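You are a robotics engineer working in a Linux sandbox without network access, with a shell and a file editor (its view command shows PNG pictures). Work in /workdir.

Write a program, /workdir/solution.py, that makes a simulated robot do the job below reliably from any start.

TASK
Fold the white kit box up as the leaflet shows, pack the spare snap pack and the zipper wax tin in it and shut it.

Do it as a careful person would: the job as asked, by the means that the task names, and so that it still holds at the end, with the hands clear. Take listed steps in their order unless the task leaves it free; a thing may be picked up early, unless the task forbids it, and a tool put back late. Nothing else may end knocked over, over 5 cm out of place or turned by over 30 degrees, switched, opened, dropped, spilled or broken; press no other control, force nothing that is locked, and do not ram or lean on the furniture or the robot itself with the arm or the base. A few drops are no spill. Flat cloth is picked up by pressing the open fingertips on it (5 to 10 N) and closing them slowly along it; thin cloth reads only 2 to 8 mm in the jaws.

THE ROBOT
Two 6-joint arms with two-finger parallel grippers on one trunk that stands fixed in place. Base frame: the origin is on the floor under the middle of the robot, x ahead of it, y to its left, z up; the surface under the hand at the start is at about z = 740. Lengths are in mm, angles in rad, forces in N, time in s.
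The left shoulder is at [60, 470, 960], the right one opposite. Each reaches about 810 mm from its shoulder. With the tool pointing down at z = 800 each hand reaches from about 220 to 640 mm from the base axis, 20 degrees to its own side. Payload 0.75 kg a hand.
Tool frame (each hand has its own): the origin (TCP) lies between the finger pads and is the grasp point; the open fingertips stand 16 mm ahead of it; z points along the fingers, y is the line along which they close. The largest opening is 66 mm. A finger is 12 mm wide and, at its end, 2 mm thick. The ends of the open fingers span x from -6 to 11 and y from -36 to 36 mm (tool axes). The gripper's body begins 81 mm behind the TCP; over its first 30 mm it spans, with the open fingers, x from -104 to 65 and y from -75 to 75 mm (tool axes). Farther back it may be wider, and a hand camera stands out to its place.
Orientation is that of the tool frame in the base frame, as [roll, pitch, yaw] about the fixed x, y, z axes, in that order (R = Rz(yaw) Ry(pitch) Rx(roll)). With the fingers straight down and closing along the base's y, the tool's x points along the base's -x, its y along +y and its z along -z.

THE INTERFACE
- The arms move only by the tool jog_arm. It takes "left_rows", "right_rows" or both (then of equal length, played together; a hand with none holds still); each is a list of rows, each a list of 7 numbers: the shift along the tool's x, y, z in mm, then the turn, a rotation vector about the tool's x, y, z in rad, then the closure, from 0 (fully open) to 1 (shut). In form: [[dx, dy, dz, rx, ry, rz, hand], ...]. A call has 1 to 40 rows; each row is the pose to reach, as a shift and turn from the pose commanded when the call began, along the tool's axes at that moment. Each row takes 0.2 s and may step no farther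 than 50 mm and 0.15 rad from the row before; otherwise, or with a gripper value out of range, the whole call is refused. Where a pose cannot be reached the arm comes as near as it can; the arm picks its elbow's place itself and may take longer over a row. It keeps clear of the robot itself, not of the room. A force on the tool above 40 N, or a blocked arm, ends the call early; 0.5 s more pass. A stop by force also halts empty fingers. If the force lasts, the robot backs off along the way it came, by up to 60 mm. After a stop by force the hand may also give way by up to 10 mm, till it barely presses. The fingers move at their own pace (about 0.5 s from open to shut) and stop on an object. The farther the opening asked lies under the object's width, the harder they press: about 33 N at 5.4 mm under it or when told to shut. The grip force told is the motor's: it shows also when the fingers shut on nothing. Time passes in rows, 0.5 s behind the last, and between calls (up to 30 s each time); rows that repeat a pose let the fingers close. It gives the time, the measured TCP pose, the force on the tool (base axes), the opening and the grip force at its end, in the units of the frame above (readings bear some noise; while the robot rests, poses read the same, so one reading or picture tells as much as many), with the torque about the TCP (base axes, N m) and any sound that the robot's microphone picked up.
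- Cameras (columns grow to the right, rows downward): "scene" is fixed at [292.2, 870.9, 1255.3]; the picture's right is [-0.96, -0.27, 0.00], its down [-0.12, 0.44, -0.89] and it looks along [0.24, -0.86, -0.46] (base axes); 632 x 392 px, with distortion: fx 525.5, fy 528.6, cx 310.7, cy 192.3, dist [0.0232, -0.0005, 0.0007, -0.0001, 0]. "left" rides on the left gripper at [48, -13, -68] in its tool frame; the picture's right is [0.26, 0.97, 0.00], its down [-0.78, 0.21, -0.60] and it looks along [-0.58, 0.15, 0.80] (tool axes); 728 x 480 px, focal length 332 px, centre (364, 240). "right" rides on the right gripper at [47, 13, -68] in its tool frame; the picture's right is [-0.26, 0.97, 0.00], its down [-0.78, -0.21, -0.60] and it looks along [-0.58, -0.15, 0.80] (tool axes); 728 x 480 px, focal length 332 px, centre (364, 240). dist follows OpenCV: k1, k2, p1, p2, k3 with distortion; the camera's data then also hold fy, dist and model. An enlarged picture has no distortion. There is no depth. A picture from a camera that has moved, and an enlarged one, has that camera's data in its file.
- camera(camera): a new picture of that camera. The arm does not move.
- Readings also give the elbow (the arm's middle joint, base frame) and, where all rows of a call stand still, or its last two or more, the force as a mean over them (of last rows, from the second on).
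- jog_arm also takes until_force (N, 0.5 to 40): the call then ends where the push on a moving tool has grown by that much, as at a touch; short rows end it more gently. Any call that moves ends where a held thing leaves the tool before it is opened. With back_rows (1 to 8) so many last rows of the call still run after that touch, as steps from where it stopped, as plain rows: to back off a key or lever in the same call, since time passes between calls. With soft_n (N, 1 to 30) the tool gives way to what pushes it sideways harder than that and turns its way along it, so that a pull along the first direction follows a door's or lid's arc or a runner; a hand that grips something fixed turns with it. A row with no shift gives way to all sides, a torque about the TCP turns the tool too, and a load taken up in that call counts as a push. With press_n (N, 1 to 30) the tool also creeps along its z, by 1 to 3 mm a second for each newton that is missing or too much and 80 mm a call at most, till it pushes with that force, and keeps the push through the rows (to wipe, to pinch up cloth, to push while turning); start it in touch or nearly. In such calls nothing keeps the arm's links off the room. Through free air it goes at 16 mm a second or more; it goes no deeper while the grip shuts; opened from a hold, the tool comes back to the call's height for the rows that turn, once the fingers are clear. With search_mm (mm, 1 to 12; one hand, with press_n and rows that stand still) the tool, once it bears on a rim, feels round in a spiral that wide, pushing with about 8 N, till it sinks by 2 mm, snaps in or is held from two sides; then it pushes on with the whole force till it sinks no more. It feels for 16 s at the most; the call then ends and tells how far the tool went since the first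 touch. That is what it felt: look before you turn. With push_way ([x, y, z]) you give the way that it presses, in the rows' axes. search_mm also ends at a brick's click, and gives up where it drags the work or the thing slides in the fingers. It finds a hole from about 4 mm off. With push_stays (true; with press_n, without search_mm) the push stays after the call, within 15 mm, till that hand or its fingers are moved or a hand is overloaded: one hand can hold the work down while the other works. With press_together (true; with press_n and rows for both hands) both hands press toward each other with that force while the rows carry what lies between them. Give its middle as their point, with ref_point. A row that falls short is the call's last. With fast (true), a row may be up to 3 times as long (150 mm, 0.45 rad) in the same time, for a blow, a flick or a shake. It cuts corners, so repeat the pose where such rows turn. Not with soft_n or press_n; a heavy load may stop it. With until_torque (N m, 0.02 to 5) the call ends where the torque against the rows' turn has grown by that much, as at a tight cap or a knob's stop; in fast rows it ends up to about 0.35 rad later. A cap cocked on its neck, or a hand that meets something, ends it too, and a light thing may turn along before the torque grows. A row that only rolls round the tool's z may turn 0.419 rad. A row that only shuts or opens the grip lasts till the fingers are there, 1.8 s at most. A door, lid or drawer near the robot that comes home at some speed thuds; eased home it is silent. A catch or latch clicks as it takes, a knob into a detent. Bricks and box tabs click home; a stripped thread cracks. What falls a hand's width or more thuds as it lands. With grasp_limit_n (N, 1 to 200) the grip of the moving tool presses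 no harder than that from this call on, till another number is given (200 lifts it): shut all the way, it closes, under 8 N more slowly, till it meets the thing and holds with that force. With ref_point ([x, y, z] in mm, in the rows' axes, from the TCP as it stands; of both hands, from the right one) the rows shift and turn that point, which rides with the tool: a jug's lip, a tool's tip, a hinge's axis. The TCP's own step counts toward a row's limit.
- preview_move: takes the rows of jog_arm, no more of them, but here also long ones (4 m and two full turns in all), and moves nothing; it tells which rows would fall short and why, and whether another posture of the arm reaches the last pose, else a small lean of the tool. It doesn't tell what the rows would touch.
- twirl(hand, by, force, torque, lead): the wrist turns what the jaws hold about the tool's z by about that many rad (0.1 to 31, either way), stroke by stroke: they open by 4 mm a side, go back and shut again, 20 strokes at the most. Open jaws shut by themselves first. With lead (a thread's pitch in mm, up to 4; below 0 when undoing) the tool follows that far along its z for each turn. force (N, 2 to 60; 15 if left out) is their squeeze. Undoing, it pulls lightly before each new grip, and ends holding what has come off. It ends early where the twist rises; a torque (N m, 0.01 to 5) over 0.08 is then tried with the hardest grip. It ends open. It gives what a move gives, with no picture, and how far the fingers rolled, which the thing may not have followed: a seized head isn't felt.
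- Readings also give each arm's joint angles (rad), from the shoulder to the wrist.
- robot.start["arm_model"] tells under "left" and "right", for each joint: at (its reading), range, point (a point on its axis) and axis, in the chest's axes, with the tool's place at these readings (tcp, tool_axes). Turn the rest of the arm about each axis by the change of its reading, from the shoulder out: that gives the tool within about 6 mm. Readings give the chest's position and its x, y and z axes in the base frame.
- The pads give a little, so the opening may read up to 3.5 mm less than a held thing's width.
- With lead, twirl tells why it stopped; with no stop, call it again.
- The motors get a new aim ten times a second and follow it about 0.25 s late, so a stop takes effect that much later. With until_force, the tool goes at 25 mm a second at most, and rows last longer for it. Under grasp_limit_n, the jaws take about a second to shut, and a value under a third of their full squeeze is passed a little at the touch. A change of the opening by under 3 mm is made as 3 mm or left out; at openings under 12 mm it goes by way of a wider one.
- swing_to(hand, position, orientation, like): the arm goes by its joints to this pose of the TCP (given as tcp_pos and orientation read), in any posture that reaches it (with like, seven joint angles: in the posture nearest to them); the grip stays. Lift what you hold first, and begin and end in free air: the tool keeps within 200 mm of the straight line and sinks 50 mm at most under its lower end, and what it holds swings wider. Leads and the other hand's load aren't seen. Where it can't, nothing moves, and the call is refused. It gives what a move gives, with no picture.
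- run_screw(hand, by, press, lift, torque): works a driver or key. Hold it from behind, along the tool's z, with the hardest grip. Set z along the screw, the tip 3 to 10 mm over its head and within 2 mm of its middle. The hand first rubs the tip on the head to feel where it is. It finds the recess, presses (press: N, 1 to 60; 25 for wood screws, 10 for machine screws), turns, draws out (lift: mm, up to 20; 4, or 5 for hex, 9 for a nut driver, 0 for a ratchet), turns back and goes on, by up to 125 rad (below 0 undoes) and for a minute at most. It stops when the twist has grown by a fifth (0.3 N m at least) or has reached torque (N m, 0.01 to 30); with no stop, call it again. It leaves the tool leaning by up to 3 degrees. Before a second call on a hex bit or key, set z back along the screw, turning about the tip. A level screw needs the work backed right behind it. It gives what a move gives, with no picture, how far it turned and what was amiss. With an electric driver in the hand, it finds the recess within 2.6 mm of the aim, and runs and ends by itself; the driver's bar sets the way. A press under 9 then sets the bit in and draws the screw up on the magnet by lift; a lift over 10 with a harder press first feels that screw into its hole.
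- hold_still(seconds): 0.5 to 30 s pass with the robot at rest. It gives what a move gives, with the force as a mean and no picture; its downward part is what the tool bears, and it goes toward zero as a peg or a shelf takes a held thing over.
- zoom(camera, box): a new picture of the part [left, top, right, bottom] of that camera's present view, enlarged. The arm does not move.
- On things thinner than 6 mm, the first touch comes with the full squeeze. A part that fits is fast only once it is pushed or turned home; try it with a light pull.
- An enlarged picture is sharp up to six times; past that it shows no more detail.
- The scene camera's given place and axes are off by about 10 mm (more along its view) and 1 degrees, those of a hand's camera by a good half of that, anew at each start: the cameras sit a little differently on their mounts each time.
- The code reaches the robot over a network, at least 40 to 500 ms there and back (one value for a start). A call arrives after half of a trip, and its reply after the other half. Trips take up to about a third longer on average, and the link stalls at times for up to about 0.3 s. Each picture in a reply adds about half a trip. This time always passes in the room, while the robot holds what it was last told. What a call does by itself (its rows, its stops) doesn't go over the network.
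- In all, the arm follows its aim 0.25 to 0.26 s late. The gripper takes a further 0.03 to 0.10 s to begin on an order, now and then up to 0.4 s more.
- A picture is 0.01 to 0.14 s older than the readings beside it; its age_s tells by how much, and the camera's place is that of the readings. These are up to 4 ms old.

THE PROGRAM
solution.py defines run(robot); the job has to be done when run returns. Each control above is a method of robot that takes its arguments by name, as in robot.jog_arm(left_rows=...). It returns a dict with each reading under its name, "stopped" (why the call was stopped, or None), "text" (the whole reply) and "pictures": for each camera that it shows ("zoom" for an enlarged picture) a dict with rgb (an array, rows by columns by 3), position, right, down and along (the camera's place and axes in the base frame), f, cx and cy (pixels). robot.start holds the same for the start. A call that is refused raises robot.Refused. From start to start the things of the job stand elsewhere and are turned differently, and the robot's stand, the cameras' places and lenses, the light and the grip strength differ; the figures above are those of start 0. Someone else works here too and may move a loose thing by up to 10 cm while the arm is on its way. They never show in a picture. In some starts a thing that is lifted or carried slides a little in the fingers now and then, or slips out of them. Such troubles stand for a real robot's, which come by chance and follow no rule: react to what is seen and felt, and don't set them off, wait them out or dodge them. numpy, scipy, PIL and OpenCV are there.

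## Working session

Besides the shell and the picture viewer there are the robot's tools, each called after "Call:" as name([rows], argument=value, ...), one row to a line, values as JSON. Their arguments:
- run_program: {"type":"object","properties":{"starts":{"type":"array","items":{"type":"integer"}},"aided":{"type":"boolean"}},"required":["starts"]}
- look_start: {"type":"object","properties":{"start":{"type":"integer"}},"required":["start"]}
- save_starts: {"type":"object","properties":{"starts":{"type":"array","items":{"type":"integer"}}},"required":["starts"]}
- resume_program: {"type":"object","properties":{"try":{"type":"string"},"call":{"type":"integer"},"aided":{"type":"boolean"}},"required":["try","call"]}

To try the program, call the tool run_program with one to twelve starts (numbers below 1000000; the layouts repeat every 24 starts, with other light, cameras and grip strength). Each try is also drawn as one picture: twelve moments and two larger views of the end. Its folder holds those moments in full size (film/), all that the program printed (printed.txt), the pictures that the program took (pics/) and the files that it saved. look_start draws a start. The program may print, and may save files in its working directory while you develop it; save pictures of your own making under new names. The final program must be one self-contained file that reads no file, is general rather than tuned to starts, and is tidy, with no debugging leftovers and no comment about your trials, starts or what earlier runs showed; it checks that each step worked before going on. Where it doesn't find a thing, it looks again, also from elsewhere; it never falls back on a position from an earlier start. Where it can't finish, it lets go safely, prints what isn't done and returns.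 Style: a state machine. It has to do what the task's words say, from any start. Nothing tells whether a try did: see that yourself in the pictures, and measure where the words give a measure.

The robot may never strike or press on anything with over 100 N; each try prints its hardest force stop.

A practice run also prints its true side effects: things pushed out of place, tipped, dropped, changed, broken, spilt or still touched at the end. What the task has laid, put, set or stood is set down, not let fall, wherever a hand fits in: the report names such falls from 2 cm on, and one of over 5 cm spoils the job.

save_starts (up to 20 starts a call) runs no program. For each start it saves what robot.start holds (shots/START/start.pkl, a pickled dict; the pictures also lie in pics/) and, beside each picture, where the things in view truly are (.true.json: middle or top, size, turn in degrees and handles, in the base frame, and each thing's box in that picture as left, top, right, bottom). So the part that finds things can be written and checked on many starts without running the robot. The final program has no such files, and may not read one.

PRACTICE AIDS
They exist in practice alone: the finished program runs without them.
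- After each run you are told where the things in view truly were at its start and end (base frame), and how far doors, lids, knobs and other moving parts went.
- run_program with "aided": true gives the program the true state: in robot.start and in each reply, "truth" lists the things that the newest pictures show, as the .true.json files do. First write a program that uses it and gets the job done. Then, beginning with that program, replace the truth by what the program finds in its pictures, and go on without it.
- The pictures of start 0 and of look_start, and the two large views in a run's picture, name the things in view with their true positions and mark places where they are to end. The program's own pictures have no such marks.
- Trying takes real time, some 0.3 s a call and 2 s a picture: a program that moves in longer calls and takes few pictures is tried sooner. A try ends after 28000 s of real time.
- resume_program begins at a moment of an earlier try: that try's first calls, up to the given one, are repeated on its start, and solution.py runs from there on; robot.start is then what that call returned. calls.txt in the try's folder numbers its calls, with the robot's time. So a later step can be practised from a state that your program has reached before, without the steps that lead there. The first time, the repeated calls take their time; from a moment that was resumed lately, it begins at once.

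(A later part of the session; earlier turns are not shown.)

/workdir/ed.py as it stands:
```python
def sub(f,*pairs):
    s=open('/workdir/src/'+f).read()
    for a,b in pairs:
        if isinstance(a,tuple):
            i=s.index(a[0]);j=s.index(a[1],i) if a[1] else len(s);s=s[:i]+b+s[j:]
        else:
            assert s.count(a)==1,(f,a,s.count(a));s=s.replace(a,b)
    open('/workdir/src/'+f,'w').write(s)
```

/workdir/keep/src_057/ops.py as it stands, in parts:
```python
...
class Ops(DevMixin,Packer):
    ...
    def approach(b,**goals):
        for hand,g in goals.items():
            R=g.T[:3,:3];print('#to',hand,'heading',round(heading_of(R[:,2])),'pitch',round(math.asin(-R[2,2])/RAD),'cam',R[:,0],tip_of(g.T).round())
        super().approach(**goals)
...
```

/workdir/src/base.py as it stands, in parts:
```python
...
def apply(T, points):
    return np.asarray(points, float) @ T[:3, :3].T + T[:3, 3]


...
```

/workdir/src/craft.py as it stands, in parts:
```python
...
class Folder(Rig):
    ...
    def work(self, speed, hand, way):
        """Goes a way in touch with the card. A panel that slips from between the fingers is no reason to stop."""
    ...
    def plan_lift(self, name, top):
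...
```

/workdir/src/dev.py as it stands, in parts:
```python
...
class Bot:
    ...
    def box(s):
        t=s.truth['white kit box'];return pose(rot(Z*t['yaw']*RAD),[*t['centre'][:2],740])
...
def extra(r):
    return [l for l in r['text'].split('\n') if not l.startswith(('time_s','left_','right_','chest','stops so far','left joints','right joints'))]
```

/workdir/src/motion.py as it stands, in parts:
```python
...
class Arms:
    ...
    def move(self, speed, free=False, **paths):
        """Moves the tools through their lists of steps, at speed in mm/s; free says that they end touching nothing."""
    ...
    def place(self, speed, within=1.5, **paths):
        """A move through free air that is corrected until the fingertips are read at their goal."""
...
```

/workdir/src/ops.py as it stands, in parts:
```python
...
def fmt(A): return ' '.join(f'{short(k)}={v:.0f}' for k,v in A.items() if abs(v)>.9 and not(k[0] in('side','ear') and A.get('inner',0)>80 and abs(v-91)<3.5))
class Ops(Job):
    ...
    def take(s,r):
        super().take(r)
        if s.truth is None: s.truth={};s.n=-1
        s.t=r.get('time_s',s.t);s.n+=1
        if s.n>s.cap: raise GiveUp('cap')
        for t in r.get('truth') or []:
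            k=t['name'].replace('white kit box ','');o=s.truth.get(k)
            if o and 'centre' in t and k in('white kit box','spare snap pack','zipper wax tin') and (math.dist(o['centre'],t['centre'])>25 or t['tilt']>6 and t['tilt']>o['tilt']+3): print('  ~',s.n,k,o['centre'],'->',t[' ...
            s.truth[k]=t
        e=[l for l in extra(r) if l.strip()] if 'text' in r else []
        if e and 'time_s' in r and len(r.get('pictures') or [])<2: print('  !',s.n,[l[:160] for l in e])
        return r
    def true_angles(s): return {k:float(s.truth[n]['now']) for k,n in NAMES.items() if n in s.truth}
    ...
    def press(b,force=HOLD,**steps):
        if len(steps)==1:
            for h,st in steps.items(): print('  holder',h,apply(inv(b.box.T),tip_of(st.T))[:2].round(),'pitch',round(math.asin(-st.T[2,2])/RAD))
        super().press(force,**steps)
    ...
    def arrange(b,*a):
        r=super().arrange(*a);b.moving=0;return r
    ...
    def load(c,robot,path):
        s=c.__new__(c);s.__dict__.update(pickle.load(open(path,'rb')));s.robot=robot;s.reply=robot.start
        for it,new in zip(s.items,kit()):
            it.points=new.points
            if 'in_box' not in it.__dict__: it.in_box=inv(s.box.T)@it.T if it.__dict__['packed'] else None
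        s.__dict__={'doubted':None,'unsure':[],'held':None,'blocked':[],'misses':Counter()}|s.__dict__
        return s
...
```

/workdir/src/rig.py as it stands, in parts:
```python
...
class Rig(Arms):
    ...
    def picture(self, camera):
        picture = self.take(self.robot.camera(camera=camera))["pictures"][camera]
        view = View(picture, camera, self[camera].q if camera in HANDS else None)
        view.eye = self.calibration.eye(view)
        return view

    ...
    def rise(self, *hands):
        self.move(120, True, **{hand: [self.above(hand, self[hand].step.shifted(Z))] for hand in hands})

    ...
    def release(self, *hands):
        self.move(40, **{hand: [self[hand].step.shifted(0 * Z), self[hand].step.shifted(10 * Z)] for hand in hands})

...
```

```bash
cd /workdir; python - <<'E'
from ed import sub
sub('ops.py',("""        e=[l for l in extra(r)""","""        if not s.mock and os.getcwd()!='/workdir' and (t:=s.truth.get('white kit box')):
            open('trace.txt','a').write(f"{s.n} {s.t:.0f} {sys._getframe(1).f_code.co_name} {t['centre']} {t['yaw']} tilt {t['tilt']} {fmt(s.true_angles())} | "+' '.join(f"{h[0]} {s[h].tip} g{s[h].gap:.0f} F{s[h].force.round()}" for h in HANDS)+'\\n')
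        e=[l for l in extra(r)"""))
E
grep -h "misfits" runs/089_*/log.txt | cut -c1-230; grep "state back" runs/089_start720018/log.txt runs/089_start720004/log.txt; grep -h -m2 "true-est" runs/089_*/log.txt | grep -v "fit 0.[0-4]" | grep -o "true-est.*" | tr '\n' ' '; sed -n 1,58p src/calib.py
```

```text
misfits [0.1 3.6 0.4 0.9 2.3 1.5 2.1 1.4 1.3 1.  0.9] room -0.8 311 357
misfits [0.1 2.3 1.2 2.3 1.9 1.5 1.7 2.  1.2 1.1 1.3] room 0.8 265 335
misfits [0.1 1.7 1.3 1.8 1.  1.3 2.  0.8 1.3 0.7 0.6] room -0.4 261 348
misfits [0.2 2.1 2.  2.2 0.8 1.2 1.2 3.5 1.2 0.9 1.4] room 0.3 258 354
misfits [0.2 0.6 1.6 1.4 0.7 1.1 3.  1.4 1.3 0.4 1.9] room -0.3 255 357
misfits [0.1 2.4 2.1 2.5 1.  1.7 2.  2.4 1.7 0.9 1.6] room -0.8 261 370
misfits [0.1 1.4 1.1 1.4 1.8 3.4 1.  0.9 3.3 0.8 1. ] room -1.5 256 365
misfits [0.1 1.1 0.8 2.2 1.3 0.8 1.9 1.4 1.1 1.4 1.1] room -0.4 256 349
misfits [0.2 1.5 1.1 1.8 1.4 2.9 2.8 0.8 1.4 1.  1.4] room -0.7 313 333
misfits [0.2 1.1 3.4 3.  2.5 1.4 3.1 1.  1.3 1.1 1. ] room -0.4 304 371
runs/089_start720018/log.txt:#== state back call 427
runs/089_start720018/log.txt:#== state back call 456
runs/089_start720004/log.txt:#== state back call 461
runs/089_start720004/log.txt:#== state back call 487
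true-est [-0.6  4.7 -0. ] true-est [-4.8 -9.5 -0.7] true-est [ 0.5 -1.2  0.1] true-est [ 1.7 -3.6 -0.3] true-est [6.1 0.5 0.4] true-est [-0.9  4.1  1. ] true-est [3.6 7.1 1.1] true-est [ 2.6 -0.1  0.1] true-est [-1.5  2.1  0.8] true-est [ 2.6 -2.4 -0.2] from sight import *
# ---8<---
# ---------------------------------------------------------------- calibration

JOINT_DOUBT = np.array([0.018, 0.018, 0.022, 0.04, 0.04, 0.04])
MOUNT_DOUBT = np.array([6, 6, 6, 0.006, 0.006, 0.006])
SCENE_DOUBT = np.array([12, 12, 12, 0.018, 0.018, 0.018])
PLACE_DOUBT = np.array([300, 300, 60])


def whitener(information, extra):
    weak = np.diag([1e-4] * 3 + [1.0] * 3)
    return np.linalg.cholesky(np.linalg.inv(np.linalg.inv(information[:6, :6] + weak) + extra)).T


class Calibration:
    """Finds the joints' offsets and the cameras' true places from views of the flat blank and of the fingers."""

    def __init__(self, scene):
        self.scene = scene.told
        self.doubt = np.concatenate([JOINT_DOUBT, MOUNT_DOUBT] * 2 + [SCENE_DOUBT])
        self.errors = np.zeros(30)
        self.fits, self.fingers = [], {}

    def offsets(self, hand, errors=None):
        """The errors of a hand's joint readings and of its camera's mount."""
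        errors = self.errors if errors is None else errors
        return errors[:24].reshape(2, 2, 6)[HANDS.index(hand)]

    def eye(self, view, errors=None):
        errors = self.errors if errors is None else errors
        if view.camera == "scene":
            return nudged(self.scene, errors[24:30]) @ inv(self.scene) @ view.told
        joint, mount = self.offsets(view.camera, errors)
        return forward(view.camera, view.tool + joint) @ nudged(MOUNT[view.camera], mount)

    def solve(self, box):
        """Uses the fits, which all show the blank lying near the given place, and gives its true place."""
        views = [fit.views[0] for fit in self.fits]
        weights = [whitener(fit.information, spread(view.eye[:3, 3] - fit.box.T[:3, 3], 0.8, 0.003)
                            * (0.02 if view.camera == "scene" else 1)) for fit, view in zip(self.fits, views)]
        fingers = [(hand, T, whitener(information, spread(np.zeros(3), 0.5, 0.02)))
                   for hand, (T, information) in self.fingers.items()]
        guess = np.r_[box.T[:2, 3], box.yaw]

        def misfit(x):
            errors, T = x[:30] * self.doubt, Box.at(*(guess + x[30:] * PLACE_DOUBT)).T
            parts = [x]
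            for fit, view, W in zip(self.fits, views, weights):
                parts.append(W @ offset(view.eye @ inv(self.eye(view, errors)) @ T, fit.box.T))
            for hand, seen, W in fingers:
                parts.append(W @ offset(MOUNT[hand] @ inv(nudged(MOUNT[hand], self.offsets(hand, errors)[1])), seen))
            return np.concatenate(parts)
        x = least_squares(misfit, np.r_[self.errors / self.doubt, np.zeros(3)], method="lm").x
        result = least_squares(misfit, x, loss="soft_l1", f_scale=2, max_nfev=6)
        self.errors = result.x[:30] * self.doubt
        self.misfits = np.linalg.norm(result.fun[33:].reshape(-1, 6), axis=1)
        return Box.at(*(guess + result.x[30:] * PLACE_DOUBT))
```

```bash
cd /workdir; cat > solution.py <<'E'
import sys; sys.path.insert(0,'/workdir/src')
from ops import *
def run(robot):
    b=Ops.load(robot,'/workdir/runs/089_start720018/state_427.pkl')
    name,top='back',97
    def P(tag):
        b.picture('scene');t=b.truth['white kit box'];A=b.true_angles()
        print(tag,apply(inv(b.box.T),t['centre'])[:2],t['yaw'],A['back'],A['lid'],'tip',[apply(inv(b.box.T),b[h].tip) for h in HANDS],'F',b[hand].force)
    hand,(entry,arc,back),holder=b.arrange(lambda rig: rig.plan_lift(name, top), *STATIONS[name])
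    P('start');b.press(**holder);P('held')
    b.approach(**{hand:entry[0]});b.place(40,1,**{hand:entry[1:-1]});P('under')
    b.work(30,hand,entry[-1:]);P('entry')
    for k in range(0,len(arc),2): b.work(45,hand,arc[max(k-1,0):k+1]);P(f'arc{k}')
    b.move(80,True,**{hand:back});P('back');b.rise(hand);P('risen');b.release(OTHER[hand]);P('released')
E
```

```text
(no output)
```

Call:
resume_program(try="089_start720018", call=427, aided=true)

```text
start 720018: the program ran to its end; ended at 1024 s after 38 calls; force stops 0; side effects: none; picture: runs/090_start720018/film.png
truly, at the start (base frame, mm): white kit box middle [465.0, 27.0, 741.0], turned 9.0 degrees; spare snap pack middle [661.0, -192.0, 749.0], turned 100.0 degrees; white kit box inside top [464.0, 29.0, 743.0], turned 9.0 degrees; zipper wax tin middle [526.0, -216.0, 749.0], turned 169.0 degrees; white kit box left back ear middle [338.0, 101.0, 741.0], turned to 0.0 degrees (shut 90.0, open 0.0); white kit box left side middle [352.0, 9.0, 741.0], turned to 0.0 degrees (shut 90.0, open 0.0); white kit box back wall middle [450.0, 120.0, 741.0], turned to -0.0 degrees (shut 90.0, open 0.0); white kit box left lid wing middle [335.0, 195.0, 741.0], turned to 0.0 degrees (shut 90.0, open 0.0); white kit box left front ear middle [366.0, -82.0, 741.0], turned to -0.0 degrees (shut 90.0, open 0.0); white kit box lid middle [437.0, 208.0, 741.0], turned to 0.0 degrees (shut 90.0, open 0.0); white kit box inner wall middle [488.0, -127.0, 741.0], turned to -0.0 degrees (shut 90.0, open 0.0); white kit box front wall middle [479.0, -66.0, 741.0], turned to -0.0 degrees (shut 90.0, open 0.0); white kit box wall top middle [484.0, -97.0, 741.0], turned to -0.0 degrees (shut 90.0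, open 0.0); white kit box right back ear middle [563.0, 136.0, 741.0], turned to 0.0 degrees (shut 90.0, open 0.0); white kit box lid flap middle [424.0, 291.0, 741.0], turned to 0.0 degrees (shut 90.0, open 0.0); white kit box right side middle [577.0, 44.0, 741.0], turned to 0.0 degrees (shut 90.0, open 0.0)
truly, at the end (base frame, mm): white kit box middle [441.0, -63.0, 742.0], turned 21.0 degrees; spare snap pack middle [661.0, -192.0, 749.0], turned 100.0 degrees; white kit box inside top [440.0, -62.0, 743.0], turned 21.0 degrees; zipper wax tin middle [526.0, -216.0, 749.0], turned 169.0 degrees; white kit box lid flap middle [363.0, 138.0, 861.0], turned to 56.7 degrees (shut 90.0, open 0.0); white kit box inner wall middle [462.0, -119.0, 769.0], turned to 89.9 degrees (shut 90.0, open 0.0); white kit box front wall middle [465.0, -126.0, 769.0], turned to 89.5 degrees (shut 90.0, open 0.0); white kit box wall top middle [463.0, -123.0, 797.0], turned to 89.3 degrees (shut 90.0, open 0.0); white kit box right back ear middle [472.0, 14.0, 769.0], turned to 93.5 degrees (shut 90.0, open 0.0); white kit box left back ear middle [365.0, -27.0, 769.0], turned to 93.8 degrees (shut 90.0, open 0.0); white kit box back wall middle [408.0, 20.0, 757.0], turned to 32.8 degrees (shut 90.0, open 0.0); white kit box right side middle [521.0, -32.0, 769.0], turned to 90.0 degrees (shut 90.0, open 0.0); white kit box left side middle [360.0, -95.0, 769.0], turned to 89.7 degrees (shut 90.0, open 0.0); white kit box right front ear middle [517.0, -102.0, 769.0], turned to 89.6 degrees (shut 90.0, open 0.0); white kit box left front ear middle [410.0, -143.0, 769.0], turned to 89.6 degrees (shut 90.0, open 0.0); white kit box left lid wing middle [310.0, 53.0, 823.0],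 turned to 95.3 degrees (shut 90.0, open 0.0)
truly, parts that move: white kit box left back ear turns from 90 (shut) to 0 (open) degrees: 0 at the start, -39.1 to 159.1 on the way, 93.8 at the end; white kit box left side turns from 90 (shut) to 0 (open) degrees: 0 at the start, 0 to 149.6 on the way, 89.7 at the end; white kit box back wall turns from 90 (shut) to 0 (open) degrees: -0 at the start, -1.7 to 80.6 on the way, 32.8 at the end; white kit box left lid wing turns from 90 (shut) to 0 (open) degrees: 0 at the start, 0 to 161.9 on the way, 95.3 at the end; white kit box left front ear turns from 90 (shut) to 0 (open) degrees: -0 at the start, -39.2 to 159.7 on the way, 89.6 at the end; white kit box lid turns from 90 (shut) to 0 (open) degrees: 0 at the start, -0.1 to 11.9 on the way, 10.3 at the end; white kit box inner wall turns from 90 (shut) to 0 (open) degrees: -0 at the start, -0 to 106.7 on the way, 89.9 at the end; white kit box front wall turns from 90 (shut) to 0 (open) degrees: -0 at the start, -0.2 to 90.4 on the way, 89.5 at the end
```

```bash
cd /workdir; cat runs/090_*/log.txt | cut -c1-200
```

```text
start [-0.7 -0.2] 21.0 -0.0 0.0 tip [array([ -6.3, 295.9, 241.5]), array([-156.2, -118.1,  241.3])] F [ 1.2 -0.7 -1.6]
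  holder right [ 0. 15.] pitch 58
    confirm 313 0.68 [-0.1 -1.2 -0. ]
held [-1.4 -2. ] 21.0 0.0 -0.0 tip [array([ -6.2, 295.1, 244.4]), array([ 0.4, 12. ,  4.5])] F [ 2.5 -1.3 -1.2]
under [-1.4 -2. ] 21.0 0.0 -0.0 tip [array([-62.6, 217.9,  12.6]), array([ 0.2, 11.4,  4.4])] F [-3.   4.5  3.1]
entry [-1.4 -2. ] 21.0 0.3 0.1 tip [array([-62.1, 209.6,  17.2]), array([ 0.1, 11.4,  4.4])] F [-2.   2.3 -5.8]
arc0 [-1.4 -2. ] 21.0 5.7 4.1 tip [array([-61.9, 209.1,  44. ]), array([ 0.1, 11.2,  4.4])] F [ 3.7 -3.3 -6.9]
arc2 [-1.4 -2. ] 21.0 13.8 4.1 tip [array([-61.1, 201. ,  83.7]), array([ 0. , 11.1,  4.4])] F [-1.4  3.8 -5.4]
arc4 [-1.4 -2. ] 21.0 26.2 11.9 tip [array([-46.7, 180.8, 119. ]), array([ 0.1, 11. ,  4.4])] F [-2.1  1.2 -4.5]
arc6 [-1.4 -2. ] 21.0 39.0 11.5 tip [array([-28.2, 154.7, 146.6]), array([ 0. , 10.9,  4.4])] F [-5.8  5.6  0.6]
arc8 [-1.7 -3. ] 21.0 52.7 10.8 tip [array([ -7.7, 121.8, 167.3]), array([ 0. , 10.9,  4.4])] F [-6.5  5.7 -0.7]
arc10 [-1.7 -3. ] 21.0 66.2 10.5 tip [array([  2.5,  85.2, 180.3]), array([ 0.1, 10.8,  4.4])] F [-6.9  5.9  0.2]
arc12 [-1.7 -3. ] 21.0 80.6 10.3 tip [array([  3.1,  45.1, 185.9]), array([ 0.1, 10.7,  4.4])] F [-6.8  7.1  0.1]
back [-1.7 -3. ] 21.0 34.1 10.3 tip [array([-47.1, 204.4, 131.6]), array([ 0.1, 10.6,  4.6])] F [ 3.9 -4.7 -2.9]
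risen [-1.7 -3. ] 21.0 34.1 10.3 tip [array([-47.8, 206.1, 131.5]), array([ 0.1, 10.6,  4.6])] F [ 3.9 -3.3 -3.6]
released [ 1.2 -9.4] 21.0 32.8 10.3 tip [array([-47.9, 206.6, 131.5]), array([ 4.6,  3.3, 15.6])] F [ 1.9 -2.5 -3.4]
```

```bash
cd /workdir; sed -n 511,520p runs/089_start720001/calls.txt | tr '\n' ';'; ls runs/089_start720001/pics/*.png | tail -42 | xargs -n1 basename | tr '\n' ' '; grep -h "^  ~.*\(snap\|tin\)" runs/0[78]*/log.txt | cut -c1-120 | awk '{print}' | wc -l;  grep -h -B3 -A1 "not in the fingers" runs/07[6-9]*/log.txt runs/081*/log.txt | grep -v "^--" | cut -c1-150
```

```text
511 1167.3 s camera;512 1169.8 s jog_arm;513 1174.0 s jog_arm;514 1176.0 s jog_arm;515 1176.4 s camera;516 1178.9 s jog_arm;517 1180.5 s jog_arm;518 1183.8 s jog_arm;519 1184.8 s jog_arm;520 1185.9 s jog_arm;465_zoom.png 466_left.png 467_right.png 470_zoom.png 491_scene.png 492_zoom.png 493_left.png 494_right.png 497_zoom.png 519_scene.png 520_zoom.png 521_left.png 522_right.png 525_zoom.png 530_scene.png 531_zoom.png 532_left.png 533_right.png 538_right.png 552_scene.png 553_zoom.png 554_left.png 555_right.png 559_right.png 567_scene.png 568_zoom.png 569_left.png 570_right.png 576_right.png 582_right.png 596_scene.png 597_zoom.png 598_left.png 599_right.png 610_zoom.png 611_left.png 612_right.png 620_right.png 631_scene.png 632_zoom.png 633_left.png 634_right.png 318
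    aim True [-0.6 -3.5 -5.9]
  ~ 757 spare snap pack [318.0, 528.0, 749.0] -> [272.0, 501.0, 749.0] tilt 0
    probe front=90 top=87 inner=92 back=41 flap=59 w-=96 w+=98 tilt 0 true-est [-5.3 -8.1  0.1] gap 0.7 F [0.7 1.6 2.2] err [-2.2  0.5 -1.2]
While packing the snap pack and the tin: the spare snap pack is not in the fingers.
#-- getting on with packing the snap pack and the tin 1 call 760
  ~ 479 zipper wax tin [463.0, -247.0, 749.0] -> [441.0, -295.0, 757.0] tilt 23
  ~ 480 zipper wax tin [441.0, -295.0, 757.0] -> [421.0, -310.0, 749.0] tilt 0
    probe front=90 top=90 inner=90 back=40 flap=56 w-=96 w+=98 tilt 0 true-est [-2.6  3.2  0.1] gap 0.0 F [ 5.   2.2 -3.3] err [-1.1 -4.4 -5.2]
While packing the snap pack and the tin: the zipper wax tin is not in the fingers.
#-- getting on with packing the snap pack and the tin 1 call 483
    aim True [-6.6 -2.2  0.6]
  ~ 68 spare snap pack [585.0, 110.0, 749.0] -> [654.0, 164.0, 749.0] tilt 0
    probe gap 0.0 F [-10.2   8.7   1.2] err [ 1.4 -2.3  1.3]
While raising the sides: the spare snap pack is not in the fingers.
#-- getting on with raising the sides 1 call 70
    aim True [-2.   0.7 -1.1]
    probe gap 44.9 F [2.8 0.3 0.2] err [-3.  -2.8 -0.6]
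  ! 488 ['stopped in row 5 (right hand): the held thing left the tool; the commanded pose is now the measured one']
While packing the snap pack and the tin: the spare snap pack is not in the fingers.
#-- getting on with packing the snap pack and the tin 1 call 488
```

```bash
cd /workdir && ls && wc -l src/*.py && cat dev.sh && cat mockall.sh && cat build.py
```

```text
a1.py
a2.py
brief.py
build.py
dev.sh
ds.py
e.py
ed.py
fit0.py
fit1.py
fit2.py
fit3.py
fits.pkl
flaps.pkl
geo0.py
geo1.py
inc.py
keep
lk.py
mc.sh
mean.npy
mock.py
mockall.sh
mont.py
off.py
pics
plan.py
rooms.pkl
runs
scenes.pkl
shots
solution.py
src
start0
t1.py
t10.py
t11.py
t12.py
t13.py
t14.py
t15.py
t16.py
t17.py
t18.py
t19.py
t2.py
t20.py
t21.py
t22.py
t23.py
t24.py
t25.py
t26.py
t27.py
t28.py
t29.py
t3.py
t30.py
t31.py
t32.py
t33.py
t34.py
t35.py
t36.py
t37.py
t38.py
t39.py
t4.py
t40.py
t41.py
t42.py
t43.py
t44.py
t45.py
t46.py
t47.py
t48.py
t49.py
t5.py
t50.py
t51.py
t52.py
t53.py
t54.py
t55.py
t56.py
t57.py
t58.py
t59.py
t6.py
t60.py
t61.py
t62.py
t7.py
t8.py
t9.py
tk.sh
top.py
    79 src/base.py
    58 src/calib.py
   135 src/card.py
   366 src/craft.py
    86 src/dev.py
    27 src/dev2.py
    40 src/dev3.py
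    42 src/hand0.py
   202 src/job.py
    32 src/kin0.py
   227 src/motion.py
   131 src/ops.py
   291 src/pack.py
   403 src/rig.py
    81 src/room.py
   276 src/sight.py
   115 src/space.py
    76 src/things.py
  2667 total
cat > /workdir/solution.py <<'F'
import sys; sys.path.insert(0,'/workdir/src')
from ops import *
def run(robot):
    go(robot)
F
#!/bin/bash
# mockall.sh starts...
cd /workdir; printf '%s\n' "$@" | xargs -P2 -I{} sh -c 'python mock.py {} > /tmp/mock_{}.txt 2>&1'; for n in "$@"; do sed 's/#//g; s/\. */ /g' /tmp/mock_$n.txt | cut -c1-${W:-700}; done
"""python build.py [out]: the one-file program"""
import re,sys
HEAD='''"""Folds the white kit box from its flat blank, packs the snap pack and the wax tin in it and shuts it.

The program keeps a model of the box (where it lies, and the angle of each crease) and fits it to the edges in its pictures
after every step. The flat blank first serves as a target to calibrate the arms and the cameras. One hand then holds the
card down while the other bends a panel past its place, so that the crease sets. The state machine is the class Job, at the end.
"""
import copy
import functools
import itertools
import math
from collections import Counter

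import cv2
import numpy as np
from scipy import ndimage
from scipy.ndimage import map_coordinates
from scipy.optimize import least_squares
from scipy.spatial import ConvexHull
from scipy.spatial.transform import Rotation

'''
parts=[]
for m in 'base motion card sight calib space room things rig craft pack job'.split():
    s=open(f'/workdir/src/{m}.py').read()
    s=s[s.index('X, Y, Z = '):] if m=='base' else s.split('# ---8<---\n')[1]
    s=re.sub(r';self\.probe\([^\n]*\)','',s);s=re.sub(r'(?m)^ *self\.probe\([^\n]*\)\n','',s)
    parts.append(s.strip('\n')+'\n')
out=HEAD+'\n\n'.join(parts)
assert 'probe(' not in out
open(sys.argv[1] if sys.argv[1:] else '/workdir/solution.py','w').write(out)
compile(out,'solution.py','exec');print(out.count('\n'),'lines; longest',max(map(len,out.splitlines())))
```

```bash
cd /workdir; ls runs | tail -30
```

```text
080_start480010
080_start480012
080_start480014
080_start480016
080_start480018
080_start480019
080_start480020
080_start480021
080_start480022
081_start480004
081_start480014
081_start480018
082_start480018
083_start480004
084_start480004
085_start480004
086_start480014
087_start480014
088_start480014
089_start720000
089_start720001
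089_start720004
089_start720006
089_start720007
089_start720009
089_start720012
089_start720016
089_start720018
089_start720021
090_start720018
```

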